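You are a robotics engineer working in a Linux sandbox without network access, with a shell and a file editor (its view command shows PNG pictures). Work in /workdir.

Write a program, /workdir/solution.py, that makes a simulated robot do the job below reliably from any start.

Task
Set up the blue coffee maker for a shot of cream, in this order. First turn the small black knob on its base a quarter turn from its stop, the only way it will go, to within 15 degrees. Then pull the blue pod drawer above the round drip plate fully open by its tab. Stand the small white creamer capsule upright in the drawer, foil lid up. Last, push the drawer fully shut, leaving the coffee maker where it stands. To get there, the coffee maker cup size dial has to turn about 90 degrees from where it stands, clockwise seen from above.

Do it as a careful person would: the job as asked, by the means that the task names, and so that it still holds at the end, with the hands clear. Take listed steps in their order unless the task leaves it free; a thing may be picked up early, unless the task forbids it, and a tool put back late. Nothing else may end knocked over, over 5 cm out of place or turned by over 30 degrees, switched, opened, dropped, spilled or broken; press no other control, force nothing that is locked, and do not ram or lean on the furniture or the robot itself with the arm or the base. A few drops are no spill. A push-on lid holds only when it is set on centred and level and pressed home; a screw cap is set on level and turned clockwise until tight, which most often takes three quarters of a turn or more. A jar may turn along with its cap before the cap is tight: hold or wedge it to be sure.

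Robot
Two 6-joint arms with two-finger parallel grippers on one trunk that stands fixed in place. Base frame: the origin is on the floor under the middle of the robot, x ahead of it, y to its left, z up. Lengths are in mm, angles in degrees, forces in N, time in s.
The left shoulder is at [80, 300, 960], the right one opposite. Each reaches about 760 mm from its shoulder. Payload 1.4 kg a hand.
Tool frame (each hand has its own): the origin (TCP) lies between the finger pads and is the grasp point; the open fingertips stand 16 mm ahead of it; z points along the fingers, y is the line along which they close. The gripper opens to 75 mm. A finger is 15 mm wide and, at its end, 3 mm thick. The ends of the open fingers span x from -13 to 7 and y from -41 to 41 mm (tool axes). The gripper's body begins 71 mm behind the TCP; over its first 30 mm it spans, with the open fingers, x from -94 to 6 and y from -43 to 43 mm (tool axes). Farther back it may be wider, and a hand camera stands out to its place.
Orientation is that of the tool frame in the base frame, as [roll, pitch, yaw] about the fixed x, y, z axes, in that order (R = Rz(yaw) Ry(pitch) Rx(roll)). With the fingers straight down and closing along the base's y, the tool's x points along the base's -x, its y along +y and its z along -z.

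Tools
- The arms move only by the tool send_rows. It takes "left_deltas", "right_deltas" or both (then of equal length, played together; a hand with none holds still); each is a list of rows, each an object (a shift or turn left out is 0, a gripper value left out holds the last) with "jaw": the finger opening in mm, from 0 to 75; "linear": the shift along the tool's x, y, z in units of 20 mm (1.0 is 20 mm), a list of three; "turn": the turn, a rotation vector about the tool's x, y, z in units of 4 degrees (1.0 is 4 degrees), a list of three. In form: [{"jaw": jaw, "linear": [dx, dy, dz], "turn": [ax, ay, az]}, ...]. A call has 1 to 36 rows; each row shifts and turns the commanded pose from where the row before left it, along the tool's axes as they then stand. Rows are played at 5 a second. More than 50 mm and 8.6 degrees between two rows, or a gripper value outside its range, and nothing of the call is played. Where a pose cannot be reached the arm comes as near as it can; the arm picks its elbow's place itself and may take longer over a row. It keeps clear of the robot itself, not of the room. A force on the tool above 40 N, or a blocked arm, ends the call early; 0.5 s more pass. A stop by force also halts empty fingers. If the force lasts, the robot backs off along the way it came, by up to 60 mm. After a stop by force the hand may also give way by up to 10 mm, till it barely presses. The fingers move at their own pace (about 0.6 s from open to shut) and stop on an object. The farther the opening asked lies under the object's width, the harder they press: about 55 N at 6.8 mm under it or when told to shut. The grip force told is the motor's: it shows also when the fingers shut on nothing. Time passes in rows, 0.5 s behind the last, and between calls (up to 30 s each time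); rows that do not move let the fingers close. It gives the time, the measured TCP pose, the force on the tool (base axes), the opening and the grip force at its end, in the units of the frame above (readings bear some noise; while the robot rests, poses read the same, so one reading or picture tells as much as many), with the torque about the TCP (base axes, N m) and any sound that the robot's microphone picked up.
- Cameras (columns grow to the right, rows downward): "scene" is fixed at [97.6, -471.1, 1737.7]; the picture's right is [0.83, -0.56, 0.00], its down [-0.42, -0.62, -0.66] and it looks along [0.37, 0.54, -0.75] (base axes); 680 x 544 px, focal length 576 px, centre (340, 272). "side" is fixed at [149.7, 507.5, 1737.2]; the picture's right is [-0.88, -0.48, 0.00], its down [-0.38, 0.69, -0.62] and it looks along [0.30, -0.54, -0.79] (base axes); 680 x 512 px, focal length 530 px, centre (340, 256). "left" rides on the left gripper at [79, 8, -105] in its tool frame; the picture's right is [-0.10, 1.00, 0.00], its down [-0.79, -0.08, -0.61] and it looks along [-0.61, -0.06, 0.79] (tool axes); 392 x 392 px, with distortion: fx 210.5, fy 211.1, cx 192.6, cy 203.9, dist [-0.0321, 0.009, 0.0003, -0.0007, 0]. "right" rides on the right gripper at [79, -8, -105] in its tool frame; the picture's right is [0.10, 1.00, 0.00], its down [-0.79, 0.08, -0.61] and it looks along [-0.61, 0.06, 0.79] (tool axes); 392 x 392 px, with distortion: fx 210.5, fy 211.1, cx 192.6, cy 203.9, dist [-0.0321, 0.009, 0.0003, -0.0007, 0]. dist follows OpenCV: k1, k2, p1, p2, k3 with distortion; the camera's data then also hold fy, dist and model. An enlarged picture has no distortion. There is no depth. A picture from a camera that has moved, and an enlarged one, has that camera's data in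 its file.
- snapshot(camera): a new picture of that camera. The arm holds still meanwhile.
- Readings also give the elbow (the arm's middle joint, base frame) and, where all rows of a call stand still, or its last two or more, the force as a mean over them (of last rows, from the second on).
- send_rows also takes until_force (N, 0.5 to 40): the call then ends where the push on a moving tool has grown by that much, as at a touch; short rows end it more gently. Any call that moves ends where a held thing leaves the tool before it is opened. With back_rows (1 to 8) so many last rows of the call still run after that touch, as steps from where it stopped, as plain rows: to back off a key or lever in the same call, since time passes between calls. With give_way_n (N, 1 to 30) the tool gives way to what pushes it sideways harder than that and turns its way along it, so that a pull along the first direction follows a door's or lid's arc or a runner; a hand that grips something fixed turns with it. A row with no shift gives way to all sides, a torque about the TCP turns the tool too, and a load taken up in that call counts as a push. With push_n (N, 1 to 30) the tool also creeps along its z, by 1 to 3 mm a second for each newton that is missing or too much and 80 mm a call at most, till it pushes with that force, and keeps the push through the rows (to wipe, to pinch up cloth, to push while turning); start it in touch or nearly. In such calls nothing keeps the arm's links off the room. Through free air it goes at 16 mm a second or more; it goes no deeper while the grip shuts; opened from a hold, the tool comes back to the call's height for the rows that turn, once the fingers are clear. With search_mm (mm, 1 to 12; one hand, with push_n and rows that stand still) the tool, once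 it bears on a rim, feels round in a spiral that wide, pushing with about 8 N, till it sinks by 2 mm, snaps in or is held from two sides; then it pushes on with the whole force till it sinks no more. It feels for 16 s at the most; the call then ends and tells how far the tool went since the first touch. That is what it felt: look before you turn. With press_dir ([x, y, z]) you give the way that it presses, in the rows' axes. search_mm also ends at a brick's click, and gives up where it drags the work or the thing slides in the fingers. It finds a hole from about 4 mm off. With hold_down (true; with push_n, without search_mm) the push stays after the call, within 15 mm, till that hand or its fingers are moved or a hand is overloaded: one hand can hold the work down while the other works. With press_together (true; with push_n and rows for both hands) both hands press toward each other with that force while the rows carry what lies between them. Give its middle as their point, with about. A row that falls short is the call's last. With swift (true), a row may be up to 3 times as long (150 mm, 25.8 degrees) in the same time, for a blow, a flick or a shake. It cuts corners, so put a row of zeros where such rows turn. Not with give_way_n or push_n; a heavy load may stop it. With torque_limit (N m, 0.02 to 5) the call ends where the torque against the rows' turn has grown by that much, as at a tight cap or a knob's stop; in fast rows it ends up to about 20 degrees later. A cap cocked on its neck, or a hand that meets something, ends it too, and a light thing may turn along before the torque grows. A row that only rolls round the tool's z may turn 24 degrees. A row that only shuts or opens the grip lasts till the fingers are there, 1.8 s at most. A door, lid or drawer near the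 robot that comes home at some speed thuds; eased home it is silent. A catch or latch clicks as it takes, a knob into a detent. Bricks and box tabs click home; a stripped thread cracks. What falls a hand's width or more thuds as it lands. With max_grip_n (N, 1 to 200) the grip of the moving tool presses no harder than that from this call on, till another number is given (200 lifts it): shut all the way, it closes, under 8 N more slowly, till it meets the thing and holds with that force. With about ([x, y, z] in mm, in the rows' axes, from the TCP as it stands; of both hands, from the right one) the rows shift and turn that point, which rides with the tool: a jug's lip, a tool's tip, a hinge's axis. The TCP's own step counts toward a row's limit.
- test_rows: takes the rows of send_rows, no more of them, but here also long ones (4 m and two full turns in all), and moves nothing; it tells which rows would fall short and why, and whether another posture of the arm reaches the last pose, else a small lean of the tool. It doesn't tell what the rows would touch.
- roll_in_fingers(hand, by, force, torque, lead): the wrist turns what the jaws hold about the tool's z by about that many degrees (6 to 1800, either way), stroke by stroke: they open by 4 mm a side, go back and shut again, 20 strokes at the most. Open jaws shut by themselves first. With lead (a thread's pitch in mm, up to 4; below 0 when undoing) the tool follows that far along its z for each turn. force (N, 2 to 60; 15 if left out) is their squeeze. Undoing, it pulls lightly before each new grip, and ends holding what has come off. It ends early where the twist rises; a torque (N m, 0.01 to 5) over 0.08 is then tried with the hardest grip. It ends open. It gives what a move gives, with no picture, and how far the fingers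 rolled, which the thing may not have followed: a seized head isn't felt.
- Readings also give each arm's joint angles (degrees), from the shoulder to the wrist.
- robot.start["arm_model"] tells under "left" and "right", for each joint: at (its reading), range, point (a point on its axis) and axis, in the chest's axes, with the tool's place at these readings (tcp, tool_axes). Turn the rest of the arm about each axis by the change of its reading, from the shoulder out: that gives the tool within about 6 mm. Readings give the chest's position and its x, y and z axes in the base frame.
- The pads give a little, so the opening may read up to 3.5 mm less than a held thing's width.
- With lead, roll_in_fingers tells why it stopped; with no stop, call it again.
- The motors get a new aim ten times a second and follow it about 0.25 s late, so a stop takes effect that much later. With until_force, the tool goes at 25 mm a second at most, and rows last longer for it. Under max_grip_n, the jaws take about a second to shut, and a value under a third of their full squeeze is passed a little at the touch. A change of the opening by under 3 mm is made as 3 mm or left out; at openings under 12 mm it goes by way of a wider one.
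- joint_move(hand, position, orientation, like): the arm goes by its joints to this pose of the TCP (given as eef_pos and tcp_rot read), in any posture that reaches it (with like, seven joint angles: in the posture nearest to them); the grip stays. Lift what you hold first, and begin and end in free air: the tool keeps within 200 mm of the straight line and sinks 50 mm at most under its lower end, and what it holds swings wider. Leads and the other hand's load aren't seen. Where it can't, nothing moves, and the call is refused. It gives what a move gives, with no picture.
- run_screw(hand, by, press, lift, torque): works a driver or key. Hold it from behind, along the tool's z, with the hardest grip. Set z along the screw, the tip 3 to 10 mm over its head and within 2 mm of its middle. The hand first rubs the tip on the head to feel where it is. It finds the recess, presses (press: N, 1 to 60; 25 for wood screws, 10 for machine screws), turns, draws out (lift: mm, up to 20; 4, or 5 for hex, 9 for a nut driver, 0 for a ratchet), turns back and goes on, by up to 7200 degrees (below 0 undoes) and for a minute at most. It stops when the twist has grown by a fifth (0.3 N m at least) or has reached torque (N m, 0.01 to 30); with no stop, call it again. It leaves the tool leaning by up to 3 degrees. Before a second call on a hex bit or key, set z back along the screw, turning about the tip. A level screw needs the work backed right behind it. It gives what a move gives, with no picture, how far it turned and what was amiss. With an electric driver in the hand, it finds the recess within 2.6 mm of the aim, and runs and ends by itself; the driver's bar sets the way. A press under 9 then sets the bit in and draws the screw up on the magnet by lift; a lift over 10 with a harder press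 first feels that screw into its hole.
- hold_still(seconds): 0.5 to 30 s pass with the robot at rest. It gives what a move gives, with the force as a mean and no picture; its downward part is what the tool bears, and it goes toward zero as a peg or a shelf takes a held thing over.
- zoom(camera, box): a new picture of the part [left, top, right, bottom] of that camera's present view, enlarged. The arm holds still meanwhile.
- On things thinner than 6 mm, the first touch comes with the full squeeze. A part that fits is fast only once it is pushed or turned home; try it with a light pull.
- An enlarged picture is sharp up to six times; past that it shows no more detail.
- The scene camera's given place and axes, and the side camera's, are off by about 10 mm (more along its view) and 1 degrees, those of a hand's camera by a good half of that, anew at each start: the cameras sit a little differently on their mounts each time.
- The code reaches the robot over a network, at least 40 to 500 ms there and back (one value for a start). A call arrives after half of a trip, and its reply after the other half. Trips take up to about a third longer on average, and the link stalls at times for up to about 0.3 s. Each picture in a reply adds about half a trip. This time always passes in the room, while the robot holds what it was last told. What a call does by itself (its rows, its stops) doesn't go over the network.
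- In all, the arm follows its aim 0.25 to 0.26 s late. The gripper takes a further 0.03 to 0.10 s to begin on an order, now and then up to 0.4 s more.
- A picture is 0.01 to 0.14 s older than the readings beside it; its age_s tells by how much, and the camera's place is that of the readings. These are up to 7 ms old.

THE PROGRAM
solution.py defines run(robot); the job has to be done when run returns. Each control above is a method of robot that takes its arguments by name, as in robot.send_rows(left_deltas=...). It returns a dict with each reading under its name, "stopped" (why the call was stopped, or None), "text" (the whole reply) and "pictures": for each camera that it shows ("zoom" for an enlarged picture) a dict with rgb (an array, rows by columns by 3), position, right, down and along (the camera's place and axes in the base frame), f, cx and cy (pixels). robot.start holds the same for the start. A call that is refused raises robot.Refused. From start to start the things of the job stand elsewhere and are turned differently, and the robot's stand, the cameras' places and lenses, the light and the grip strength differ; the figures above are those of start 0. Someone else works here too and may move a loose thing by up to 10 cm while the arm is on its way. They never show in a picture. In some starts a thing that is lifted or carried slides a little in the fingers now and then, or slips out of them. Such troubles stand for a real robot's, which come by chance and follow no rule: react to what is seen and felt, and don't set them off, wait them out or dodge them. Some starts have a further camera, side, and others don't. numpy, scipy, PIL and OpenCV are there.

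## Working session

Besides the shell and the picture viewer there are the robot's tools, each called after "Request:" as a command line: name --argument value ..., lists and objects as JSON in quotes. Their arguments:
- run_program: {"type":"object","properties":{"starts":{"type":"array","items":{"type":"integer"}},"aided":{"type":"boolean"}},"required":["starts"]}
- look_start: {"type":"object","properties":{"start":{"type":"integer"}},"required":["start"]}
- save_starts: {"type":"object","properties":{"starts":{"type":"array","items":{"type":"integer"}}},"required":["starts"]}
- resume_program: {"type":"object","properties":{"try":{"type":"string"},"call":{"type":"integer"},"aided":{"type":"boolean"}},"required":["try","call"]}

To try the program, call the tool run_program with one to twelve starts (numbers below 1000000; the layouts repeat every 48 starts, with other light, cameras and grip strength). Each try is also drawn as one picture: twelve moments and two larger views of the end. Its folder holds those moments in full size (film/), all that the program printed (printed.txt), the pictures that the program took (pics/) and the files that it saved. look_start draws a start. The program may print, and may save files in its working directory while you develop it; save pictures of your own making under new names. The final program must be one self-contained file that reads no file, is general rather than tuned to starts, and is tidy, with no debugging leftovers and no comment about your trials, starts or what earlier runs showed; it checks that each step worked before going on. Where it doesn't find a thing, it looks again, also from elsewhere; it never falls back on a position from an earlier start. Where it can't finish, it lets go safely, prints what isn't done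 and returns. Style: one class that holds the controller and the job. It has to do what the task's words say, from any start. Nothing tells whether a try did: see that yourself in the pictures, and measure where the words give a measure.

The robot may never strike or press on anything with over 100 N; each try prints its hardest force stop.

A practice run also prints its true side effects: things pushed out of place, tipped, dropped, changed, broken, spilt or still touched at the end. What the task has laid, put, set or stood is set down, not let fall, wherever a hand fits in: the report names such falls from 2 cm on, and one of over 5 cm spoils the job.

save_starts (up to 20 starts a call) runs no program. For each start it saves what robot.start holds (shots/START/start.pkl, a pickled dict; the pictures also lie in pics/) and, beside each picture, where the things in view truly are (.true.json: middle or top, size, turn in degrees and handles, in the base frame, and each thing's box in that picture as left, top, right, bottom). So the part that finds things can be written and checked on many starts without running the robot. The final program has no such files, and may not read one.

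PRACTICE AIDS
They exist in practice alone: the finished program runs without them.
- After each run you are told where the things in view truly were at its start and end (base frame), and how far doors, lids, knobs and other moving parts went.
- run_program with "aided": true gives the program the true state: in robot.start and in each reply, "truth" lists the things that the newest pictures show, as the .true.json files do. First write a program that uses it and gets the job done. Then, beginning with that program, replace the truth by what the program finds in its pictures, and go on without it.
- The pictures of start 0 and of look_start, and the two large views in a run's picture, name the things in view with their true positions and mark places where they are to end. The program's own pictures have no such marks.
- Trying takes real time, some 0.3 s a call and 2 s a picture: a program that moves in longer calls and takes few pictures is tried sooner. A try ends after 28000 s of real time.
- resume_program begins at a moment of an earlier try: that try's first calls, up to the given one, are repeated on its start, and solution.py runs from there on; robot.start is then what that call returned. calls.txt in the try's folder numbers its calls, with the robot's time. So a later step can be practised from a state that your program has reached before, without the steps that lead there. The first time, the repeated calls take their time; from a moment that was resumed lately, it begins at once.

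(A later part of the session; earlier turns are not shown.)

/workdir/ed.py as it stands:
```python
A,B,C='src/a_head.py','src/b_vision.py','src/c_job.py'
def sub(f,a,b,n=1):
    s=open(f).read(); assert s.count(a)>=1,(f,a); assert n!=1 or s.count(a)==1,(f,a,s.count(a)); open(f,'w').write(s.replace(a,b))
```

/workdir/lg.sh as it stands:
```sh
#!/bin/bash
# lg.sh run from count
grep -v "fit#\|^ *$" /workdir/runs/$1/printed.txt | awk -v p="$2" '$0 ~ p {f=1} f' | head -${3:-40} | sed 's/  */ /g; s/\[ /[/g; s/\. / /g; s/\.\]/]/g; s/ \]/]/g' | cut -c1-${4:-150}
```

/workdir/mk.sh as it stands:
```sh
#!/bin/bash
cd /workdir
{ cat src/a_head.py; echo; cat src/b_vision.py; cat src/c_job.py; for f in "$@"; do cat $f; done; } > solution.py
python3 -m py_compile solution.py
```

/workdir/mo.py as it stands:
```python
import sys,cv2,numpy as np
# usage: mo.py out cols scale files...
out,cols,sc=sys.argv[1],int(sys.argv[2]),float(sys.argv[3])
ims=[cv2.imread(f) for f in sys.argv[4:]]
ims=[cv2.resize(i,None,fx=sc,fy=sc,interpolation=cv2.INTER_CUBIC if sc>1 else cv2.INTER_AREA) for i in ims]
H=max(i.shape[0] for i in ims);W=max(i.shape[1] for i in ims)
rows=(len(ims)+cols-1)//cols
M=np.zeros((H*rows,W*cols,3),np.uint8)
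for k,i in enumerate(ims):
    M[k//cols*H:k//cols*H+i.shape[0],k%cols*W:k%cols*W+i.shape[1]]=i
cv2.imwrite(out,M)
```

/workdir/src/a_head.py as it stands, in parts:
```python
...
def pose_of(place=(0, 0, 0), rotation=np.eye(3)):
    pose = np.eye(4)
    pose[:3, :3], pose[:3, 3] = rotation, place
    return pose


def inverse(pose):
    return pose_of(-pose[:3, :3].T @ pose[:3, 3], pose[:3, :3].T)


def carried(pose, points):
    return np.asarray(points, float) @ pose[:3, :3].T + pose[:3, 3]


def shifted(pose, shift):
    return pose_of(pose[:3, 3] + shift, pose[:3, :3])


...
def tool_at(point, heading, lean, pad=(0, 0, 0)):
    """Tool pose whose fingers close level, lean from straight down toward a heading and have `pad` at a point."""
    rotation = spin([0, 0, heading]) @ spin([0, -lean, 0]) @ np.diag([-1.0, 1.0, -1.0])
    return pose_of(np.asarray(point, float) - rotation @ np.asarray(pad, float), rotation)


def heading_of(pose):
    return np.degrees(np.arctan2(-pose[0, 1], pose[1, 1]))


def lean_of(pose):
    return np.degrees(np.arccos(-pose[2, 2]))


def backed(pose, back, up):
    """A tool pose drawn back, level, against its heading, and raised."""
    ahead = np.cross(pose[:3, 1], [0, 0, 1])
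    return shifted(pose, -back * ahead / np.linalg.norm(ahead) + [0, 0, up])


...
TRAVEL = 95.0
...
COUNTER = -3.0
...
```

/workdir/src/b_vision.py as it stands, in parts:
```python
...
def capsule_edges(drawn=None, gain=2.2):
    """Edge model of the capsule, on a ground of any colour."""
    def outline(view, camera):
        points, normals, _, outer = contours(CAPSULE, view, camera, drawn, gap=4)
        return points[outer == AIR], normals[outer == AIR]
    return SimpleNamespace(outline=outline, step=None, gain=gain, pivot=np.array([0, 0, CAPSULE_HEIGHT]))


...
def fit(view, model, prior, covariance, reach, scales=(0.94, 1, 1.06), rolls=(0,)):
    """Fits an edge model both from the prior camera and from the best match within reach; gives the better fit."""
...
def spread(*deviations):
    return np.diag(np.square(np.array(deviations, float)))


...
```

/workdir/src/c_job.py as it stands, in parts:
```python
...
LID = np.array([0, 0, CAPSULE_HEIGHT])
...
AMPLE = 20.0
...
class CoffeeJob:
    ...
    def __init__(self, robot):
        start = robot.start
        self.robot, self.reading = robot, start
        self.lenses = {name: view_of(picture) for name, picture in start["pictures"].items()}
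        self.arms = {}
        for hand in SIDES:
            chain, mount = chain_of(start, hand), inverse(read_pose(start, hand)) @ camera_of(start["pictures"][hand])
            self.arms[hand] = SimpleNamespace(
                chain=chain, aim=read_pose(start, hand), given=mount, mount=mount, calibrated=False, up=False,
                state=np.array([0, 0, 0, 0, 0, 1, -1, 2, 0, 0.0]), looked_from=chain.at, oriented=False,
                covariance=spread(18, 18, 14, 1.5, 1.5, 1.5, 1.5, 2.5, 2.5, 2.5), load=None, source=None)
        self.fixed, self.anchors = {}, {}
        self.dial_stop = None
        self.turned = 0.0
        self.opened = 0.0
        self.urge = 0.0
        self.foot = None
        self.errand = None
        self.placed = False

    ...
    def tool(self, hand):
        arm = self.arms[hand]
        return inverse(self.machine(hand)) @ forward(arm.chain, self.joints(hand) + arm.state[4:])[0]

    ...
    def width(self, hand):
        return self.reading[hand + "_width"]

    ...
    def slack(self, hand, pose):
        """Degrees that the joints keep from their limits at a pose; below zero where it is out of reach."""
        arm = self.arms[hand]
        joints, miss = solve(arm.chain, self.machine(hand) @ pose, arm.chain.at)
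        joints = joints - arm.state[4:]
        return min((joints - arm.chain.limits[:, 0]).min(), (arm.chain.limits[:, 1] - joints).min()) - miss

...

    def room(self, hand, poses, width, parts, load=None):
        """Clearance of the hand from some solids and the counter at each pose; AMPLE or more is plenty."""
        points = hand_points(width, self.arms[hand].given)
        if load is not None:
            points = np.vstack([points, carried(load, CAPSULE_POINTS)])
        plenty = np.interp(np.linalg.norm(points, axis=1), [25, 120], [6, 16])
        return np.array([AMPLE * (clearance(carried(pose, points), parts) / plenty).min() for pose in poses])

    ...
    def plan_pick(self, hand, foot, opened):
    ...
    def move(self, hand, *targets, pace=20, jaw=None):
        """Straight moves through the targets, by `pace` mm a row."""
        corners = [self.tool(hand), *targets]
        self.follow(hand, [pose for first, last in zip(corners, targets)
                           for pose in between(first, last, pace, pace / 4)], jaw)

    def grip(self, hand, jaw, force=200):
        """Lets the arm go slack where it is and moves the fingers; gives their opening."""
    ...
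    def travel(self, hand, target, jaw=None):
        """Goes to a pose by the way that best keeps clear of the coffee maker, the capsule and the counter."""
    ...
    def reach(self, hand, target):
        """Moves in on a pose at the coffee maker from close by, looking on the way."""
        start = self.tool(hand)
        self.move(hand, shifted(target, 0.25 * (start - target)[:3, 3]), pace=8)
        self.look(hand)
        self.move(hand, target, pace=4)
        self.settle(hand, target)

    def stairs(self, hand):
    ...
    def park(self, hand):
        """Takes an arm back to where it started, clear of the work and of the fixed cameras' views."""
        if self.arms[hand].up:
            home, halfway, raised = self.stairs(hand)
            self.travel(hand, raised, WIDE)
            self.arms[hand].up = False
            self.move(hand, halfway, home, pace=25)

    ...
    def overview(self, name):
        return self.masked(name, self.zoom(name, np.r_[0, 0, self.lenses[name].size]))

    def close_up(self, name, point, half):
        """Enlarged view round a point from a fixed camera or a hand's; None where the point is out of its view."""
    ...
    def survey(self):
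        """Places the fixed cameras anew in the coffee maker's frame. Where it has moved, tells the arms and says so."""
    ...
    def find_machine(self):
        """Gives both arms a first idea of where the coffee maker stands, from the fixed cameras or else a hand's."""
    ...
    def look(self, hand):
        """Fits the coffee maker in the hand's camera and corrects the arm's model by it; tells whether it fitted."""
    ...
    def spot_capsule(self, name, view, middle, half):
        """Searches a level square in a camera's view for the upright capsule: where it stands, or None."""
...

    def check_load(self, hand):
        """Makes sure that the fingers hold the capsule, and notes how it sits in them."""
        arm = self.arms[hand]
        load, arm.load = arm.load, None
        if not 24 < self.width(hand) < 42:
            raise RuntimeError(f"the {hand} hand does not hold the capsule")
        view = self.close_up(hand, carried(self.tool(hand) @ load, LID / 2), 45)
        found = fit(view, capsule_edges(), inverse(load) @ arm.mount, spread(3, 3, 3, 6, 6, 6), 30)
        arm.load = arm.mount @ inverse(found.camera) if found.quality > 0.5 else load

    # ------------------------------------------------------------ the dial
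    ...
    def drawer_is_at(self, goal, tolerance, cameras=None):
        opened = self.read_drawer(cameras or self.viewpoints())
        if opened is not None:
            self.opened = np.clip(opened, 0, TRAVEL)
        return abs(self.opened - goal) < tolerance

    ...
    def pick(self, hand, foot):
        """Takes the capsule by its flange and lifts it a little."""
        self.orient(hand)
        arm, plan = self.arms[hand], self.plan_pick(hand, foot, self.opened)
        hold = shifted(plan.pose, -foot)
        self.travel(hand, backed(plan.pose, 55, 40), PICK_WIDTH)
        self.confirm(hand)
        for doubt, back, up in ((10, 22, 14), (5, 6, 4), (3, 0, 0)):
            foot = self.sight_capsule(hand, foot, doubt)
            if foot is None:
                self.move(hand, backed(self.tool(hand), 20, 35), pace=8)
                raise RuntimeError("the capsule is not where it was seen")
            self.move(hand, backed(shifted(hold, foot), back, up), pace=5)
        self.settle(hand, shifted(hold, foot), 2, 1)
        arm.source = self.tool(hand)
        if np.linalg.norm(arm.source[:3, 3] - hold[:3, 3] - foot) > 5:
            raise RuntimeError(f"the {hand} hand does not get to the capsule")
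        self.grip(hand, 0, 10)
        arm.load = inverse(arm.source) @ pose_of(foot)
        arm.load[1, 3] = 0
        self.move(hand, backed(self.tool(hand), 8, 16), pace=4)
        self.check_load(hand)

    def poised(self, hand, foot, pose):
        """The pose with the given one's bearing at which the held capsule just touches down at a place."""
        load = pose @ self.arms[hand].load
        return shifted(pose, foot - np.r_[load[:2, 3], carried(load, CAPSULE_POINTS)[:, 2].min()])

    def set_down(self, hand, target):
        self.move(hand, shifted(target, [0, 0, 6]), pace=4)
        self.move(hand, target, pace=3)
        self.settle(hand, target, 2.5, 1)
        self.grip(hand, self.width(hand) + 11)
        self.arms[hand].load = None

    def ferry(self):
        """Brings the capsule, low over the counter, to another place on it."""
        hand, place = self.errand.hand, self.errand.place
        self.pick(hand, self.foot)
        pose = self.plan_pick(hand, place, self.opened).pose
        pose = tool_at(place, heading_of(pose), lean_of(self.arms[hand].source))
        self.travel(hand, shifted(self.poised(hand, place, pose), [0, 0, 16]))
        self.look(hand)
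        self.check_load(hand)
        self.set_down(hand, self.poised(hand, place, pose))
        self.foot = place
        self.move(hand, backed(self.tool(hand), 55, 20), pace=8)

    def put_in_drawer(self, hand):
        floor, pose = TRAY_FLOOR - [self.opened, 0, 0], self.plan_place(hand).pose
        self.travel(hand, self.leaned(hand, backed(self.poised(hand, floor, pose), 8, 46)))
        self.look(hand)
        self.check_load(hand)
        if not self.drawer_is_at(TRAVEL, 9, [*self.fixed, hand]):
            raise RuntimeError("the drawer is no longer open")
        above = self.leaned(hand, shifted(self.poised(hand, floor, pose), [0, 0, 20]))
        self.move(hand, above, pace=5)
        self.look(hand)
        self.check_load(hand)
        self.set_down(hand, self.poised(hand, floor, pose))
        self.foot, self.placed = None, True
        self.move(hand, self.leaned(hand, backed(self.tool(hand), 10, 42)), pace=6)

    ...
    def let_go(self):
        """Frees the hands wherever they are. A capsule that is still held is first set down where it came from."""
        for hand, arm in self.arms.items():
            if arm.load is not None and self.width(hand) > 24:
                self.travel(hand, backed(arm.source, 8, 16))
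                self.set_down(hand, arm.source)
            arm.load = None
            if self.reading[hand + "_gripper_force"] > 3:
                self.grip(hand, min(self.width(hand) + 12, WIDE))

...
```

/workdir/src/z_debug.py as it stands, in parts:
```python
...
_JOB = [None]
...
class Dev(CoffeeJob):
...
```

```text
                                                                                                                                                                                                                                                                                                                                                                                                                                                                                                                                                                                                                                                                                                                                                                                                                                                                                                                                                                                                                            
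                                                                                                                                                                                                                                                                                                                                                                                                                                                                                                                                                                                                                                                                                                                                                                                                                                                                                                                                                                                                                                                                                                                                                                                                                                                                                                                                                                                                                                                                                                                                                           

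cpu 33 []

start 109: the program ran to its end; ended at 229 s after 132 calls; force stops 0; side effects: none; picture: runs/016_start109/film.png
truly, at the start (base frame, mm): coffee maker cup size dial middle [569.0, 49.0, 997.0], turned to 0.0 degrees (shut 0.0, open 120.0); coffee maker pod drawer middle [610.0, 8.0, 1119.0], slid to 0.0 (shut 0.0, open 95.0); plain creamer cup middle [683.0, -149.0, 962.0], turned 133.0 degrees; sideboard drawer middle [581.0, 205.0, 804.0], slid to 0.0 (shut 0.0, open 254.0); mug middle [589.0, 450.0, 1002.0], turned 0.0 degrees; silicone bar mat middle [625.0, 225.0, 951.0], turned 0.0 degrees; coffee maker brew button middle [559.0, -24.0, 989.0], slid to -0.0 (shut 0.0, open 3.0); mug middle [695.0, 332.0, 1001.0], turned -75.0 degrees; coffee maker middle [641.0, 4.0, 1088.0], turned -97.0 degrees
truly, at the end (base frame, mm): coffee maker cup size dial middle [569.0, 50.0, 997.0], turned to 89.3 degrees (shut 0.0, open 120.0); coffee maker pod drawer middle [610.0, 9.0, 1119.0], slid to 0.0 (shut 0.0, open 95.0); plain creamer cup middle [634.0, 5.0, 1124.0], turned 111.0 degrees; sideboard drawer middle [581.0, 205.0, 804.0], slid to 0.0 (shut 0.0, open 254.0); mug middle [589.0, 450.0, 1002.0], turned 0.0 degrees; coffee maker brew button middle [559.0, -23.0, 989.0], slid to -0.0 (shut 0.0, open 3.0); silicone bar mat middle [625.0, 225.0, 951.0], turned 0.0 degrees; mug middle [695.0, 332.0, 1001.0], turned -75.0 degrees; coffee maker middle [641.0, 5.0, 1088.0], turned -97.0 degrees
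truly, parts that move: coffee maker cup size dial turns from 0 (shut) to 120 (open) degrees: 0 at the start, 0 to 89.3 on the way, 89.3 at the end; coffee maker pod drawer slides from 0 (shut) to 95 (open) mm: 0 at the start, 0 to 95 on the way, 0 at the end; sideboard drawer slides from 0 (shut) to 254 (open) mm: 0 at the start, 0 to 0 on the way, 0 at the end; coffee maker brew button slides from 0 (shut) to 3 (open) mm: -0 at the start, -0 to -0 on the way, -0 at the end; coffee maker water lid turns from 0 (shut) to 100 (open) degrees: -0 at the start, -0 to -0 on the way, -0 at the end; air conditioner front grille turns from 0 (shut) to 85 (open) degrees: -0 at the start, -0 to -0 on the way, -0 at the end
                                                                                                                                                                                                                                                                                                                                                                                                                                                                                                                                                                                                                                                                                                                                                                                                                                                                                                                                                                                                                            
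                                                                                                                                                                                                                                                                                                                                                                                                                                                                                                                                                                                                                                                                                                                                                                                                                                                                                                                                                                                                                                                                                                                                                                                                                                                                                                                                                                                                                                                                                                                                                           

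cpu 32 []

start 110: the program ran to its end; ended at 242 s after 165 calls; force stops 0; side effects: none; picture: runs/016_start110/film.png
truly, at the start (base frame, mm): coffee maker cup size dial middle [619.0, 99.0, 997.0], turned to 0.0 degrees (shut 0.0, open 120.0); coffee maker pod drawer middle [660.0, 58.0, 1119.0], slid to 0.0 (shut 0.0, open 95.0); plain creamer cup middle [627.0, -101.0, 962.0], turned -175.0 degrees; sideboard drawer middle [631.0, 255.0, 804.0], slid to 0.0 (shut 0.0, open 254.0); silicone bar mat middle [675.0, 275.0, 951.0], turned 0.0 degrees; mug middle [639.0, 500.0, 1002.0], turned 0.0 degrees; coffee maker brew button middle [609.0, 26.0, 989.0], slid to -0.0 (shut 0.0, open 3.0); mug middle [745.0, 382.0, 1001.0], turned -75.0 degrees; coffee maker middle [691.0, 54.0, 1088.0], turned -97.0 degrees
truly, at the end (base frame, mm): coffee maker cup size dial middle [619.0, 99.0, 997.0], turned to 89.5 degrees (shut 0.0, open 120.0); coffee maker pod drawer middle [660.0, 58.0, 1119.0], slid to 0.0 (shut 0.0, open 95.0); plain creamer cup middle [682.0, 56.0, 1124.0], turned -157.0 degrees; sideboard drawer middle [631.0, 255.0, 804.0], slid to 0.0 (shut 0.0, open 254.0); silicone bar mat middle [675.0, 275.0, 951.0], turned 0.0 degrees; mug middle [639.0, 500.0, 1002.0], turned 0.0 degrees; coffee maker brew button middle [609.0, 26.0, 989.0], slid to -0.0 (shut 0.0, open 3.0); mug middle [745.0, 382.0, 1001.0], turned -75.0 degrees
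truly, parts that move: coffee maker cup size dial turns from 0 (shut) to 120 (open) degrees: 0 at the start, 0 to 89.5 on the way, 89.5 at the end; coffee maker pod drawer slides from 0 (shut) to 95 (open) mm: 0 at the start, 0 to 95 on the way, 0 at the end; sideboard drawer slides from 0 (shut) to 254 (open) mm: 0 at the start, 0 to 0 on the way, 0 at the end; coffee maker brew button slides from 0 (shut) to 3 (open) mm: -0 at the start, -0 to -0 on the way, -0 at the end; coffee maker water lid turns from 0 (shut) to 100 (open) degrees: -0 at the start, -0 to -0 on the way, -0 at the end; air conditioner front grille turns from 0 (shut) to 85 (open) degrees: -0 at the start, -0 to -0 on the way, -0 at the end
                                                                                                                                                                                                                                                                                                                                                                                                                                                                                                                                                                                                                                                                                                                                                                                                                                                                                                                                                                                                                            
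                                                                                                                                                                                                                                                                                                                                                                                                                                                                                                                                                                                                                                                                                                                                                                                                                                                                                                                                                                                                                                                                                                                                                                                                                                                                                                                                                                                                                                                                                                                                                           

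cpu 40 []

start 111: the program ran to its end; ended at 213 s after 134 calls; force stops 0; side effects: none; picture: runs/016_start111/film.png
truly, at the start (base frame, mm): coffee maker cup size dial middle [669.0, 49.0, 997.0], turned to 0.0 degrees (shut 0.0, open 120.0); coffee maker pod drawer middle [710.0, 8.0, 1119.0], slid to 0.0 (shut 0.0, open 95.0); plain creamer cup middle [702.0, -117.0, 962.0], turned -95.0 degrees; sideboard drawer middle [681.0, 205.0, 804.0], slid to 0.0 (shut 0.0, open 254.0); mug middle [689.0, 450.0, 1002.0], turned 0.0 degrees; silicone bar mat middle [725.0, 225.0, 951.0], turned 0.0 degrees; coffee maker brew button middle [659.0, -24.0, 989.0], slid to -0.0 (shut 0.0, open 3.0); mug middle [795.0, 332.0, 1001.0], turned -75.0 degrees
truly, at the end (base frame, mm): coffee maker cup size dial middle [669.0, 49.0, 997.0], turned to 89.6 degrees (shut 0.0, open 120.0); coffee maker pod drawer middle [710.0, 8.0, 1119.0], slid to 0.0 (shut 0.0, open 95.0); plain creamer cup middle [736.0, 6.0, 1124.0], turned -103.0 degrees; sideboard drawer middle [681.0, 205.0, 804.0], slid to 0.0 (shut 0.0, open 254.0); mug middle [689.0, 450.0, 1002.0], turned 0.0 degrees; silicone bar mat middle [725.0, 225.0, 951.0], turned 0.0 degrees; coffee maker brew button middle [659.0, -24.0, 989.0], slid to -0.0 (shut 0.0, open 3.0); mug middle [795.0, 332.0, 1001.0], turned -75.0 degrees
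truly, parts that move: coffee maker cup size dial turns from 0 (shut) to 120 (open) degrees: 0 at the start, 0 to 89.6 on the way, 89.6 at the end; coffee maker pod drawer slides from 0 (shut) to 95 (open) mm: 0 at the start, 0 to 95 on the way, 0 at the end; sideboard drawer slides from 0 (shut) to 254 (open) mm: 0 at the start, 0 to 0 on the way, 0 at the end; coffee maker brew button slides from 0 (shut) to 3 (open) mm: -0 at the start, -0 to -0 on the way, -0 at the end; coffee maker water lid turns from 0 (shut) to 100 (open) degrees: -0 at the start, -0 to -0 on the way, -0 at the end; air conditioner front grille turns from 0 (shut) to 85 (open) degrees: -0 at the start, -0 to -0 on the way, -0 at the end
                                                                                                                                                                                                                                                                                                                                                                                                                                                                                                                                                                                                                                                                                                                                                                                                                                                                                                                                                                                                                            
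                                                                                                                                                                                                                                                                                                                                                                                                                                                                                                                                                                                                                                                                                                                                                                                                                                                                                                                                                                                                                                                                                                                                                                                                                                                                                                                                                                                                                                                                                                                                                           

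cpu 38 []

start 112: the program ran to its end; ended at 244 s after 167 calls; force stops 0; side effects: none; picture: runs/016_start112/film.png
truly, at the start (base frame, mm): coffee maker cup size dial middle [669.0, 149.0, 997.0], turned to 0.0 degrees (shut 0.0, open 120.0); coffee maker pod drawer middle [710.0, 108.0, 1119.0], slid to 0.0 (shut 0.0, open 95.0); plain creamer cup middle [645.0, -14.0, 962.0], turned -66.0 degrees; sideboard drawer middle [681.0, 305.0, 804.0], slid to 0.0 (shut 0.0, open 254.0); silicone bar mat middle [725.0, 325.0, 951.0], turned 0.0 degrees; coffee maker brew button middle [659.0, 76.0, 989.0], slid to -0.0 (shut 0.0, open 3.0); mug middle [689.0, 550.0, 1002.0], turned 0.0 degrees; mug middle [795.0, 432.0, 1001.0], turned -75.0 degrees
truly, at the end (base frame, mm): coffee maker cup size dial middle [669.0, 149.0, 997.0], turned to 90.1 degrees (shut 0.0, open 120.0); coffee maker pod drawer middle [710.0, 108.0, 1119.0], slid to 0.0 (shut 0.0, open 95.0); plain creamer cup middle [730.0, 107.0, 1124.0], turned -57.0 degrees; sideboard drawer middle [681.0, 305.0, 804.0], slid to 0.0 (shut 0.0, open 254.0); silicone bar mat middle [725.0, 325.0, 951.0], turned 0.0 degrees; coffee maker brew button middle [659.0, 76.0, 989.0], slid to -0.0 (shut 0.0, open 3.0); mug middle [689.0, 550.0, 1002.0], turned 0.0 degrees; mug middle [795.0, 432.0, 1001.0], turned -75.0 degrees
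truly, parts that move: coffee maker cup size dial turns from 0 (shut) to 120 (open) degrees: 0 at the start, 0 to 90.1 on the way, 90.1 at the end; coffee maker pod drawer slides from 0 (shut) to 95 (open) mm: 0 at the start, 0 to 95 on the way, 0 at the end; sideboard drawer slides from 0 (shut) to 254 (open) mm: 0 at the start, 0 to 0 on the way, 0 at the end; coffee maker brew button slides from 0 (shut) to 3 (open) mm: -0 at the start, -0 to -0 on the way, -0 at the end; coffee maker water lid turns from 0 (shut) to 100 (open) degrees: -0 at the start, -0 to -0 on the way, -0 at the end; air conditioner front grille turns from 0 (shut) to 85 (open) degrees: -0 at the start, -0 to -0 on the way, -0 at the end
                                                                                                                                                                                                                                                                                                                                                                                                                                                                                                                                                                                                                                                                                                                                                                                                                                                                                                                                                                                                                            
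                                                                                                                                                                                                                                                                                                                                                                                                                                                                                                                                                                                                                                                                                                                                                                                                                                                                                                                                                                                                                                                                                                                                                                                                                                                                                                                                                                                                                                                                                                                                                           

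cpu 38 []
```

```bash
cd /workdir; for r in runs/016_* runs/014_*; do echo -n "${r:14} "; grep "^>> check_load" $r/printed.txt | sed 's/.* l\([0-9.]*\) r\([-0-9.]*\) \[\(.*\)\]/l\1 (\3)/; s/  */ /g' | tr '\n' ' '; echo; done; grep -c "FAILED" runs/016_*/printed.txt | tr '\n' ' '; echo; for w in look refit calibrate check_load spot_capsule sight_capsule; do echo -n "$w: "; grep -h "fit#.* $w q" runs/016_*/printed.txt runs/014_*/printed.txt | sed 's/.* q\([0-9.]*\) .*/\1/' | sort -n | awk '{a[NR]=$1} END{print NR, a[1],a[2],a[3],a[4],a[5],a[int(NR/10)],a[int(NR/2)]}'; done
```

```text
106 l3.3 (22.4 0.1 29.7) l17.7 (22.5 -0.1 29.3) l20.5 (15.4 1.2 29.5) 
108 l1.6 (12.1 0.3 24.3) l23.4 (12. 0.2 23.6) l19.8 (12. 0.2 23.6) 
109 l1.2 (16.3 0.2 26.3) l18.4 (16.7 0.2 26. ) l14.8 (16.7 0.2 26. ) 
110 l1.5 (20.7 0.2 24.8) l4.8 (21.1 0.3 26.6) l0.6 (14.5 -0.4 24.6) l14.1 (14.1 -0.2 24.3) l10.2 (14.1 -0.2 24.3) 
111 l2.4 (18.1 0.5 23.9) l23.7 (18.8 -0. 19.5) l21.5 (18.8 -0. 19.5) 
112 l0.5 (18.3 -0.2 27.4) l0.3 (18. -0.3 27.9) l1.8 (18.4 -0.3 25.1) l17.5 (18.3 -0.2 25.1) l14.4 (18.3 -0.2 25.1) 
49 l2.1 (20. 0.5 25.7) l1.5 (19.8 0.5 26. ) l3.5 (14.1 -0.3 24.5) l5.4 (13.6 -0.3 25.3) l2.1 (13.6 -0.3 25.3) 
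52 l1.1 (17.4 0. 26.4) l16.5 (17.3 0. 26.3) l1.1 (17. -0.5 15.1) 
54 l1.7 (22.9 0.2 28.4) l19.7 (23. 0.3 28.1) l15.8 (23. 0.3 28.1) 
55 l4.7 (23.7 -0.1 26.2) l4.2 (23.3 -0.2 27. ) l1.2 (15.5 -0.4 24.5) l17.3 (15.3 -0.2 24.1) l14.2 (15.3 -0.2 24.1) 
56 l1.0 (19.9 -0.2 25.6) l29.2 (19.5 0.3 24.9) l25.1 (19.4 -0.8 24. ) 
57 l1.0 (19.2 0.4 26.9) l20.2 (18.6 0.3 26.4) l17.6 (18.6 0.3 26.4) 
32 l5.2 (10.2 0.4 22.5) l6.0 (10.5 0.5 22.1) l3.0 (19.7 -0.3 26.5) l15.7 (19.7 -0.1 26.5) l12.3 (19.7 -0.1 26.5) 
33 l3.3 (14.9 0.3 27.4) l3.3 (14.1 0.6 28.5) l0.7 (17.5 -0.2 26.2) l16.8 (17.2 -0.3 27. ) l18.6 (10.9 1. 22.5) 
34 l1.8 (18.8 0.3 26.3) l1.5 (18.5 0.2 26.8) l1.8 (16.5 -0.6 26.4) l14.0 (16.6 -0.5 26.3) l10.7 (16.6 -0.5 26.3) 
5 l4.5 (13.7 0.4 27.3) l4.7 (13.6 0.3 27.5) l1.6 (18.5 -0.3 26. ) l15.3 (18.1 -0.2 26.9) l10.9 (18.1 -0.2 26.9) 
runs/016_start106/printed.txt:0 runs/016_start108/printed.txt:0 runs/016_start109/printed.txt:0 runs/016_start110/printed.txt:0 runs/016_start111/printed.txt:0 runs/016_start112/printed.txt:0 runs/016_start49/printed.txt:0 runs/016_start52/printed.txt:0 runs/016_start54/printed.txt:0 runs/016_start55/printed.txt:0 runs/016_start56/printed.txt:0 runs/016_start57/printed.txt:1 
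look: 239 0.35 0.36 0.36 0.37 0.38 0.45 0.68
refit: 434 0.59 0.59 0.59 0.59 0.59 0.64 0.69
calibrate: 31 0.84 0.84 0.84 0.85 0.86 0.84 0.95
check_load: 64 0.23 0.29 0.31 0.38 0.41 0.42 0.92
spot_capsule: 73 0.11 0.15 0.17 0.17 0.19 0.21 0.94
sight_capsule: 219 0.31 0.32 0.33 0.71 0.71 0.81 0.94
```

```bash
cd /workdir && f=""; for r in 016_start52 016_start106 014_start33 016_start111; do grep "check_load q" runs/$r/printed.txt | tail -3 | sed 's/  */ /g'; f="$f $(grep "check_load q" runs/$r/printed.txt | tail -3 | sed 's/.*fit#\([0-9]*\).*/\1/' | while read n; do printf "runs/$r/fit%03d.jpg " $n; done)"; done; python3 mo.py /tmp/m.png 6 0.6 $f
```

```text
 fit#46 check_load q0.86 n98 motion [ 1.9 0.8 -0.6 0.6 -1.5 0.9]
 fit#48 check_load q0.86 n101 motion [ 0. 0. 0.1 -0.1 0.1 0.6]
 fit#51 check_load q0.66 n90 motion [-2.1 -1.7 6.6 -4.3 13.6 -0.4]
 fit#41 check_load q0.96 n105 motion [ 3.9 2. -6.5 -1.2 2.8 -0.2]
 fit#43 check_load q0.98 n107 motion [-0.5 0.1 0.1 -1.1 -0.5 -0.1]
 fit#46 check_load q0.50 n100 motion [ 0.6 3.2 5.6 -0.4 -6. 0. ]
 fit#58 check_load q0.86 n97 motion [ 1.6 -0.6 0. -1.1 -1.8 0. ]
 fit#60 check_load q0.97 n100 motion [ 0.9 -0.5 -0.3 0.2 0.4 0.4]
 fit#63 check_load q0.71 n91 motion [-2.3 1.2 7.5 -0.6 -7.9 -0.7]
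 fit#42 check_load q0.88 n92 motion [ 1.6 1.3 1. 1.3 -2.8 0.1]
 fit#44 check_load q0.67 n91 motion [-1.9 -0.7 2.1 -3.2 3.6 -0.1]
 fit#47 check_load q0.23 n104 motion [-2.5 3.1 -5. 6.2 -0.9 0. ]
```

View /tmp/m.png

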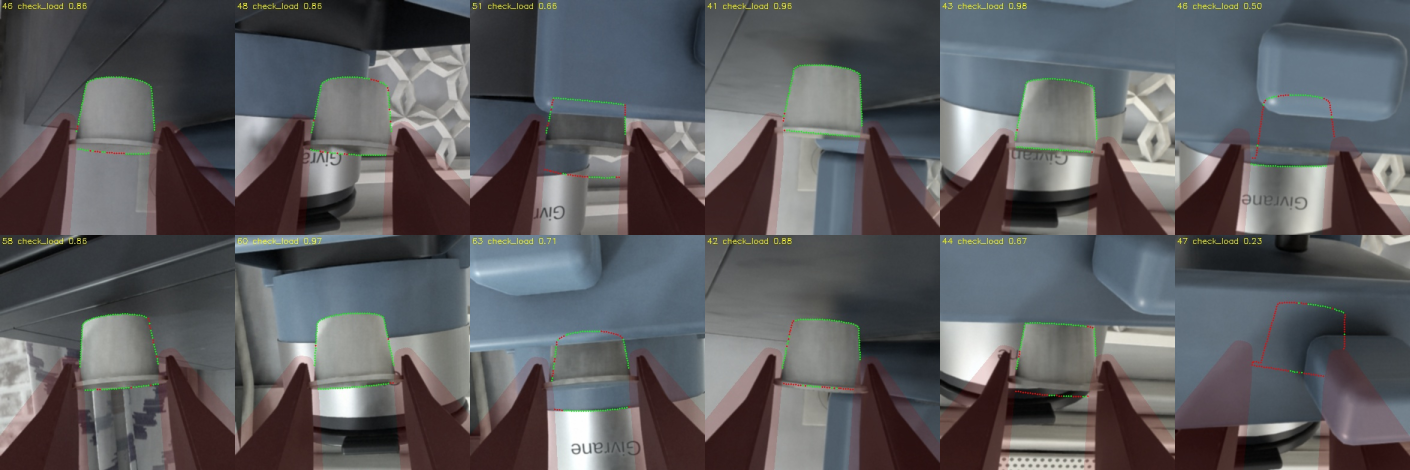

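```bash
cd /workdir && python3 - <<'E'
exec(open('ed.py').read())
sub(C,'''    def check_load(self, hand):
        """Makes sure that the fingers hold the capsule, and notes how it sits in them."""
        arm = self.arms[hand]
        load, arm.load = arm.load, None
        if not 24 < self.width(hand) < 42:
            raise RuntimeError(f"the {hand} hand does not hold the capsule")
        view = self.close_up(hand, carried(self.tool(hand) @ load, LID / 2), 45)
        found = fit(view, capsule_edges(), inverse(load) @ arm.mount, spread(3, 3, 3, 6, 6, 6), 30)
        arm.load = arm.mount @ inverse(found.camera) if found.quality > 0.5 else load
''','''    def feel_load(self, hand):
        if not 24 < self.width(hand) < 42:
            self.arms[hand].load = None
            raise RuntimeError(f"the {hand} hand does not hold the capsule")

    def check_load(self, hand):
        """Makes sure that the fingers hold the capsule, and notes how it sits in them."""
        self.feel_load(hand)
        arm = self.arms[hand]
        load, arm.load = arm.load, None
        view = self.close_up(hand, carried(self.tool(hand) @ load, LID / 2), 45)
        found = fit(view, capsule_edges(), inverse(load) @ arm.mount, spread(3, 3, 3, 6, 6, 6), 30)
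        arm.load = arm.mount @ inverse(found.camera) if found.quality > 0.68 else load
''')
sub(C,'''        self.look(hand)
        self.check_load(hand)
        self.set_down(hand, self.poised(hand, floor, pose))
''','''        self.look(hand)
        self.feel_load(hand)
        self.set_down(hand, self.poised(hand, floor, pose))
''')
sub(C,"backed(self.poised(hand, floor, pose), 8, 46)","backed(self.poised(hand, floor, pose), 8, 52)")
E
cat t21.py; python3 t21.py 2>&1 | tail -14; grep -h -B3 -A3 FAILED runs/016_start57/printed.txt | sed 's/  */ /g' | cut -c1-130;  grep "fit#.* look q0.3" runs/016_*/printed.txt | sed 's/  */ /g' | cut -c1-100
```

```text
exec(open('sim.py').read())
s=Sim(26)
for x in (641,691,741):
  for y in (-46,4,54,104):
    s.setM(x,y); t=time.time(); o='%d %4d'%(x,y)
    for h in SIDES:
        p=s.plan_place(h); o+=' | %s %s m%.0f sl%.0f'%(h[0],hl(p.pose)[-9:],p.merit,s.slack(h,p.pose))
    o+=' | handover '+' '.join('%3.0f/%3.0f'%(s.plan_pick('left',p,95).merit,s.plan_pick('right',p,0).merit) for p in HANDOVERS)
    print(o,'%.1fs'%(time.time()-t))
641  -46 | l ] h-4 l64 m13 sl20 | r .] h4 l61 m15 sl21 | handover  14/ 25  20/ 25  16/ 25   5/ 25 2.1s
641    4 | l ] h-4 l58 m15 sl20 | r .] h4 l67 m11 sl18 | handover  23/ 25  23/ 25  20/ 25   5/ 25 1.2s
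641   54 | l ] h-4 l58 m15 sl35 | r ] h28 l64 m8 sl14 | handover  23/ 25  23/ 25  21/ 25   6/ 25 1.2s
641  104 | l ] h-4 l58 m15 sl44 | r ] h28 l70 m5 sl9 | handover  23/ 25  21/ 25  21/ 25   6/ 25 1.1s
691  -46 | l ] h-4 l70 m9 sl16 | r .] h4 l67 m11 sl17 | handover  -5/ 25   9/ 25   9/ 25  -6/ 25 2.8s
691    4 | l ] h-4 l64 m13 sl16 | r ] h12 l70 m8 sl17 | handover  16/ 25  23/ 25  16/ 25  -4/ 25 2.5s
691   54 | l ] h-4 l61 m15 sl23 | r ] h28 l70 m5 sl8 | handover  23/ 25  20/ 25  20/ 25   6/ 25 1.1s
691  104 | l ] h-4 l58 m15 sl25 | r ] h28 l79 m-0 sl15 | handover  20/ 25  23/ 25  21/ 25   6/ 25 1.0s
741  -46 | l ] h-4 l76 m5 sl5 | r .] h4 l73 m7 sl8 | handover -23/ 25 -13/ 25  -8/ 25  -9/ 25 2.3s
741    4 | l  h-12 l70 m8 sl12 | r ] h12 l76 m4 sl6 | handover  -3/ 25   9/ 25   9/ 25  -5/ 25 2.5s
741   54 | l ] h-4 l67 m11 sl15 | r ] h28 l79 m-0 sl9 | handover  16/ 25  23/ 25  21/ 25   6/ 25 1.4s
741  104 | l ] h-4 l64 m13 sl18 | r ] h28 l79 m-18 sl-18 | handover  23/ 25  23/ 25  21/ 25   9/ 25 1.1s
t78.7 settle l n1 [-136.2 1.3 169.5] h-4.4 l71.7 r0.1 miss [-0.6 -2.2 -2.8] e [ 0.1 -0.1 -0.2 -0.5 -0.1 -0.4] el75 F [-2. 2. -2.] 
t80.0 reach l n4 [-105.2 0.8 170.7] h-4.2 l71.8 r0.1 miss [-0.8 0.1 -0.8] e [-0.2 0.8 -0.8 0.3 -0.1 -0.2] el64 F [-10. 6. -6.] w 4
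 fit#21 look q0.35 n125 motion [ 0.7 1.8 -0.3 0.1 0.1 0.1]
 look l FAILED shift [0. 0. 0.] [0. 0. 0.]
t81.5 reach l n3 [-93.7 1.6 171. ] h-4.2 l71.9 r-0.0 miss [-0. 1. -1.3] e [ 0. 1.1 -1.4 0.7 0. -0.1] el60 F [-7. 4. -3.] w 44.0 0.
t82.3 settle l n1 [-93.4 -0.6 171. ] h-4.0 l71.8 r-0.2 miss [ 0.3 -1.1 -1.3] e [ 0.1 0.8 -0.6 0.5 0.3 -0. ] el59 F [-1. 0. 1.] w 4
t83.1 settle l n1 [-92.3 2.5 170.7] h-3.8 l72.0 r0.3 miss [ 1.4 1.9 -1.6] e [ 0. -0.5 0.3 0. 0.3 0. ] el59 F [ 0. -1. -1.] w 44.0 
runs/016_start109/printed.txt: fit#21 look q0.37 n127 motion [-0.2 2.6 -0.7 0.3 0.2 0.3]
runs/016_start110/printed.txt: fit#40 look q0.38 n133 motion [0.4 3.2 0.5 0.2 0. 0.3]
runs/016_start54/printed.txt: fit#21 look q0.36 n131 motion [0.2 3.1 0.1 0.2 0.1 0.3]
runs/016_start55/printed.txt: fit#31 look q0.36 n58 motion [-0.2 -0. 1.5 0. -0.1 0. ]
runs/016_start55/printed.txt: fit#40 look q0.38 n131 motion [0.7 3.1 0.4 0.2 0. 0.2]
runs/016_start57/printed.txt: fit#21 look q0.35 n125 motion [ 0.7 1.8 -0.3 0.1 0.1 0.1]
```

```bash
cd /workdir && python3 mo.py /tmp/m.png 4 1 runs/016_start109/fit020.jpg runs/016_start109/fit021.jpg runs/016_start54/fit021.jpg runs/016_start55/fit031.jpg; ./lg.sh 016_start109 "face_drawer" 16 140
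```

```text
t96.4 face_drawer l n4 [-135.3 3.3 168] h-4.0 l71.4 r0.4 miss [0.2 -0.2 -4.3] e [0.1 0.5 0.4 -0.6 0.2 -0.2] el88 F [2 -2 4] w 44.0 0.0 
t97.5 settle l n1 [-134.5 2.4 171.7] h-4.1 l72.3 r-0.1 miss [0.9 -1.2 -0.5] e [-0.2 -0.7 -0.1 0.1 -0.3 0.1] el88 F [6 -6 3] w 44.0 0.0 
t99.1 reach l n4 [-103.6 0.4 170.8] h-4.2 l72.3 r-0.1 miss [0.2 -0.7 -1.4] e [-0.2 0.8 -1.2 1.3 -0.2 -0.2] el80 F [-5 3 -2] w 44.0 0.1 
 look l shift [0 -2 0.5] [-0.3 -0.2 -0.3]
t101.4 reach l n3 [-93.1 -0.2 171.8] h-4.1 l72.2 r-0.2 miss [0.4 -0.8 -0.5] e [-0.2 0.8 -1.1 1.1 -0.2 -0.3] el77 F [-5 2 -2] w 44.0 0.1 
t103.2 grip l n4 [-92.6 1.2 172.2] h-3.8 l72.2 r-0.3 miss e [0.1 -0 0.1 -0.1 -0.2 -0.1] el77 F [-2 1 0] w 24.9 21.5 
t108.4 slide l n21 [-174.3 -0 173.9] h-3.3 l73.1 r-1.2 miss [2.4 -1.2 1.8] e [0.1 -0.8 0.1 1.5 -0 -0.3] el96 F [5 -5 3] w 24.6 22.5 
t110.0 slide l n4 [-186.6 -0.7 173.9] h-3.2 l73.0 r-1.1 miss [2.4 -1.9 1.8] e [0 -1.1 0.5 1.7 -0.2 -0.3] el98 F [4 -4 2] w 24.6 22.1 
t111.2 slide l n1 [-189.6 0.1 174.1] h-3.4 l72.9 r-1.1 miss [1.9 -1.1 1.9] e [0.2 -1.3 0.5 1.6 -0.6 -0.9] el99 F [6 -5 2] w 24.6 22.3 
>> slide left -1 96.0 -> 96.9
t112.2 grip l n1 [-188.7 1 174] h-3.2 l73.0 r-1.1 miss e [0.1 -0 -0.1 0.2 -0.1 -0] el99 F [-2 3 -0] w 24.6 22.6 
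t114.1 grip l n4 [-189 0.6 174.1] h-3.3 l73.0 r-1.2 miss e [0.1 -0 -0.1 0.2 -0 -0] el99 F [-0 1 -0] w 43.5 0.0 
t116.0 open_drawer l n5 [-233.5 1.8 174.1] h-3.5 l73.3 r-1.0 miss [0.5 -1.4 0.1] e [0 -0.8 0.3 1 0.3 0.6] el106 F [2 -4 3] w 43.5 0.0 
t120.3 travel l n13 [-304.5 241.7 138.9] h-3.4 l54.9 r0.2 miss [-1.9 -0.3 -1.9] e [-0.3 0.6 -1 0.7 -0.5 -0.1] el116 F [-1 -0 -3] w 74.6 0.0 
t123.4 park l n11 [-374.4 255.4 -66.6] h8.8 l2.5 r-0.0 miss [-1 -0.8 -0.9] e [-0.4 0.5 -0.5 0.5 -0.5 -0.3] el118 F [-1 -1 0] w 74.6 0.0 
>> survey -> False
```

View /tmp/m.png

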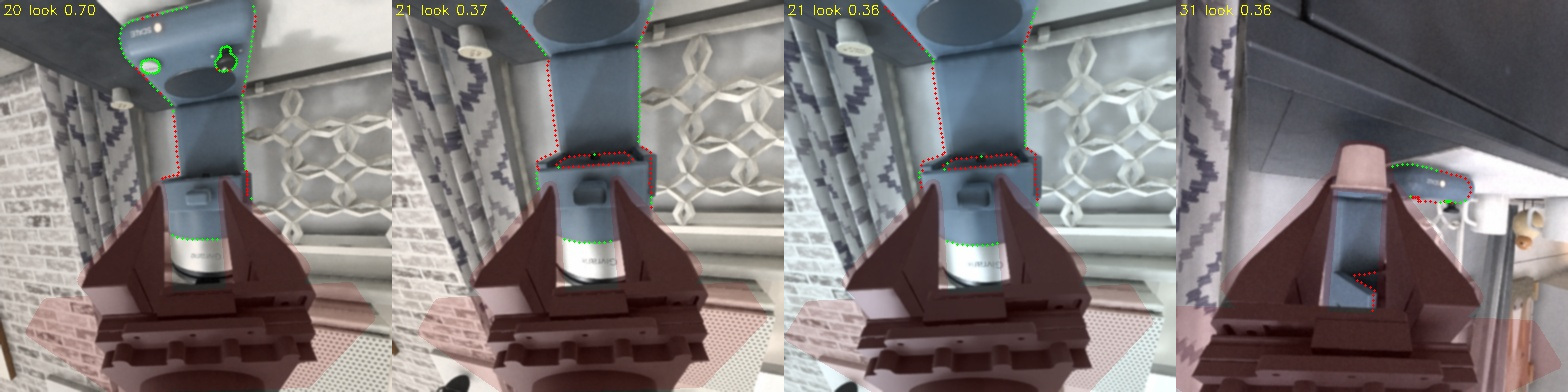

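```bash
cd /workdir && python3 - <<'E'
exec(open('ed.py').read())
sub(A,'''def backed(pose, back, up):''','''def tilt_of(pose):
    return np.degrees(np.arccos(np.clip(pose[2, 2], -1, 1)))


def backed(pose, back, up):''')
sub(A,"    return np.degrees(np.arccos(-pose[2, 2]))","    return 180 - tilt_of(pose)")
sub(C,'''        arm.source = self.tool(hand)
        if np.linalg.norm(arm.source[:3, 3] - hold[:3, 3] - foot) > 5:
            raise RuntimeError(f"the {hand} hand does not get to the capsule")
        self.grip(hand, 0, 10)
        arm.load = inverse(arm.source) @ pose_of(foot)
''','''        self.foot = foot
        if np.linalg.norm((self.tool(hand) - hold)[:3, 3] - foot) > 5:
            raise RuntimeError(f"the {hand} hand does not get to the capsule")
        self.grip(hand, 0, 10)
        arm.load = inverse(self.tool(hand)) @ pose_of(foot)
''')
sub(C,"load=None, source=None)","load=None)")
sub(C,'''    def ferry(self):
        """Brings the capsule, low over the counter, to another place on it."""
        hand, place = self.errand.hand, self.errand.place
        self.pick(hand, self.foot)
        pose = self.plan_pick(hand, place, self.opened).pose
        pose = tool_at(place, heading_of(pose), lean_of(self.arms[hand].source))
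        self.travel(hand, shifted(self.poised(hand, place, pose), [0, 0, 16]))
        self.look(hand)
        self.check_load(hand)
        self.set_down(hand, self.poised(hand, place, pose))
        self.foot = place
        self.move(hand, backed(self.tool(hand), 55, 20), pace=8)
''','''    def put_on_counter(self, hand, place):
        """Stands the held capsule on the counter, as upright as the arm can hold it there."""
        heading, load = heading_of(self.plan_pick(hand, place, self.opened).pose), self.arms[hand].load
        poses = [self.poised(hand, place, tool_at(place, heading, lean)) for lean in range(20, 61, 2)]
        merits = np.minimum(self.room(hand, poses, 48, []), [min(self.slack(hand, pose), AMPLE) for pose in poses])
        pose = poses[np.argmax(merits + 4 * np.minimum(merits, 0) - [0.7 * tilt_of(pose @ load) for pose in poses])]
        self.travel(hand, backed(pose, 6, 16))
        self.look(hand)
        self.check_load(hand)
        self.set_down(hand, self.poised(hand, place, pose))
        self.foot = place
        self.move(hand, backed(self.tool(hand), 55, 20), pace=8)

    def ferry(self):
        """Brings the capsule, low over the counter, to another place on it."""
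        self.pick(self.errand.hand, self.foot)
        self.put_on_counter(self.errand.hand, self.errand.place)
''')
sub(C,'''        if not self.drawer_is_at(TRAVEL, 9, [*self.fixed, hand]):
''','''        if tilt_of(pose @ self.arms[hand].load) > 35:
            raise RuntimeError("the capsule has turned in the fingers")
        if not self.drawer_is_at(TRAVEL, 9, [*self.fixed, hand]):
''')
sub(C,'''                self.travel(hand, backed(arm.source, 8, 16))
                self.set_down(hand, arm.source)
''','''                self.put_on_counter(hand, self.foot)
''')
E
sed -n '/def let_go/,$p' src/c_job.py
```

```text
    def let_go(self):
        """Frees the hands wherever they are. A capsule that is still held is first set down where it came from."""
        for hand, arm in self.arms.items():
            if arm.load is not None and self.width(hand) > 24:
                self.put_on_counter(hand, self.foot)
            arm.load = None
            if self.reading[hand + "_gripper_force"] > 3:
                self.grip(hand, min(self.width(hand) + 12, WIDE))

    def persist(self, is_done, act, tries):
        """Acts, and after any trouble starts afresh, until the pictures show that a step is done."""
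        trouble, self.urge = "it did not come out right", 0
        for attempt in range(tries + 1):
            try:
                self.let_go()
                for hand in SIDES:
                    self.park(hand)
                self.survey()
                if is_done():
                    return
                if attempt < tries:
                    act()
            except (RuntimeError, self.robot.Refused) as error:
                trouble = error
        raise RuntimeError(trouble)

    def run(self):
        steps = [("turn the dial a quarter turn", self.dial_is_set, self.turn_dial, 4),
                 ("bring the capsule within reach", self.capsule_is_at_hand, self.ferry, 6),
                 ("open the drawer", lambda: self.drawer_is_at(TRAVEL, 4), self.open_drawer, 4),
                 ("stand the capsule in the drawer", self.capsule_is_in_drawer, self.load_capsule, 8),
                 ("shut the drawer", lambda: self.drawer_is_at(0, 1.5), self.shut_drawer, 4)]
        try:
            self.find_machine()
            while steps:
                self.persist(*steps[0][1:])
                del steps[0]
        except (RuntimeError, self.robot.Refused) as error:
            print(f"Not done: {'; '.join(step[0] for step in steps)}. Reason: {error}.")
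        for hand in SIDES:
            self.park(hand)


def run(robot):
    CoffeeJob(robot).run()
```

```bash
cd /workdir && python3 - <<'E'
exec(open('ed.py').read())
sub(C,'''        for hand, arm in self.arms.items():
            if arm.load is not None and self.width(hand) > 24:
                self.put_on_counter(hand, self.foot)
            arm.load = None
''','''        for hand, arm in self.arms.items():
            if arm.load is not None and self.grip(hand, 0, 10) > 24:
                self.put_on_counter(hand, self.foot)
            arm.load = None
''')
E
cat > src/x3.py <<'E'

def run(robot):
    job = _JOB[0] = Dev(robot); h = 'right'; arm = job.arms[h]
    job.find_machine(); rng = np.random.default_rng(int(robot.start['left_eef_pos'][0] * 10 + robot.start['right_eef_pos'][1] * 1000) % 9999)
    out = []
    for k in range(6):
        job.park(h); job.survey(); job.foot = None
        for name in job.fixed:
            if job.foot is None: job.foot = job.spot_capsule(name, job.overview(name), np.array([-20, -60, COUNTER]), 300)
        for name in job.fixed:
            v = job.close_up(name, np.array([-60, -130, 10.]), 110); cv2.imwrite('drop%d_%s.png' % (k, name), v.raw[..., ::-1])
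        t = [t for t in robot.snapshot(camera='scene')['truth'] if 'creamer' in t['name']]
        out.append('   -> %s %s' % (job.foot, t and t[0]['centre']))
        if job.foot is None: out.append(str(t)); break
        if k == 5: break
        try: job.pick(h, job.foot)
        except RuntimeError: continue
        z, lean = rng.choice([20, 60, 120, 180]), rng.choice([52, 60, 70])
        if z == 20: lean = 54
        job.travel(h, job.poised(h, np.array([-60, -130, z]), tool_at((0, 0, 0), 22, lean)))
        out.append('drop from %d tilt %.0f' % (z, tilt_of(job.tool(h) @ arm.load)))
        job.grip(h, 50); arm.load = None; job.foot = None
        job.move(h, backed(job.tool(h), 40, 40))
    print((' ' * 1499 + '\n') * 2); print('\n'.join(out))
E
./mk.sh src/z_debug.py src/x3.py
```

```text
(no output)
```

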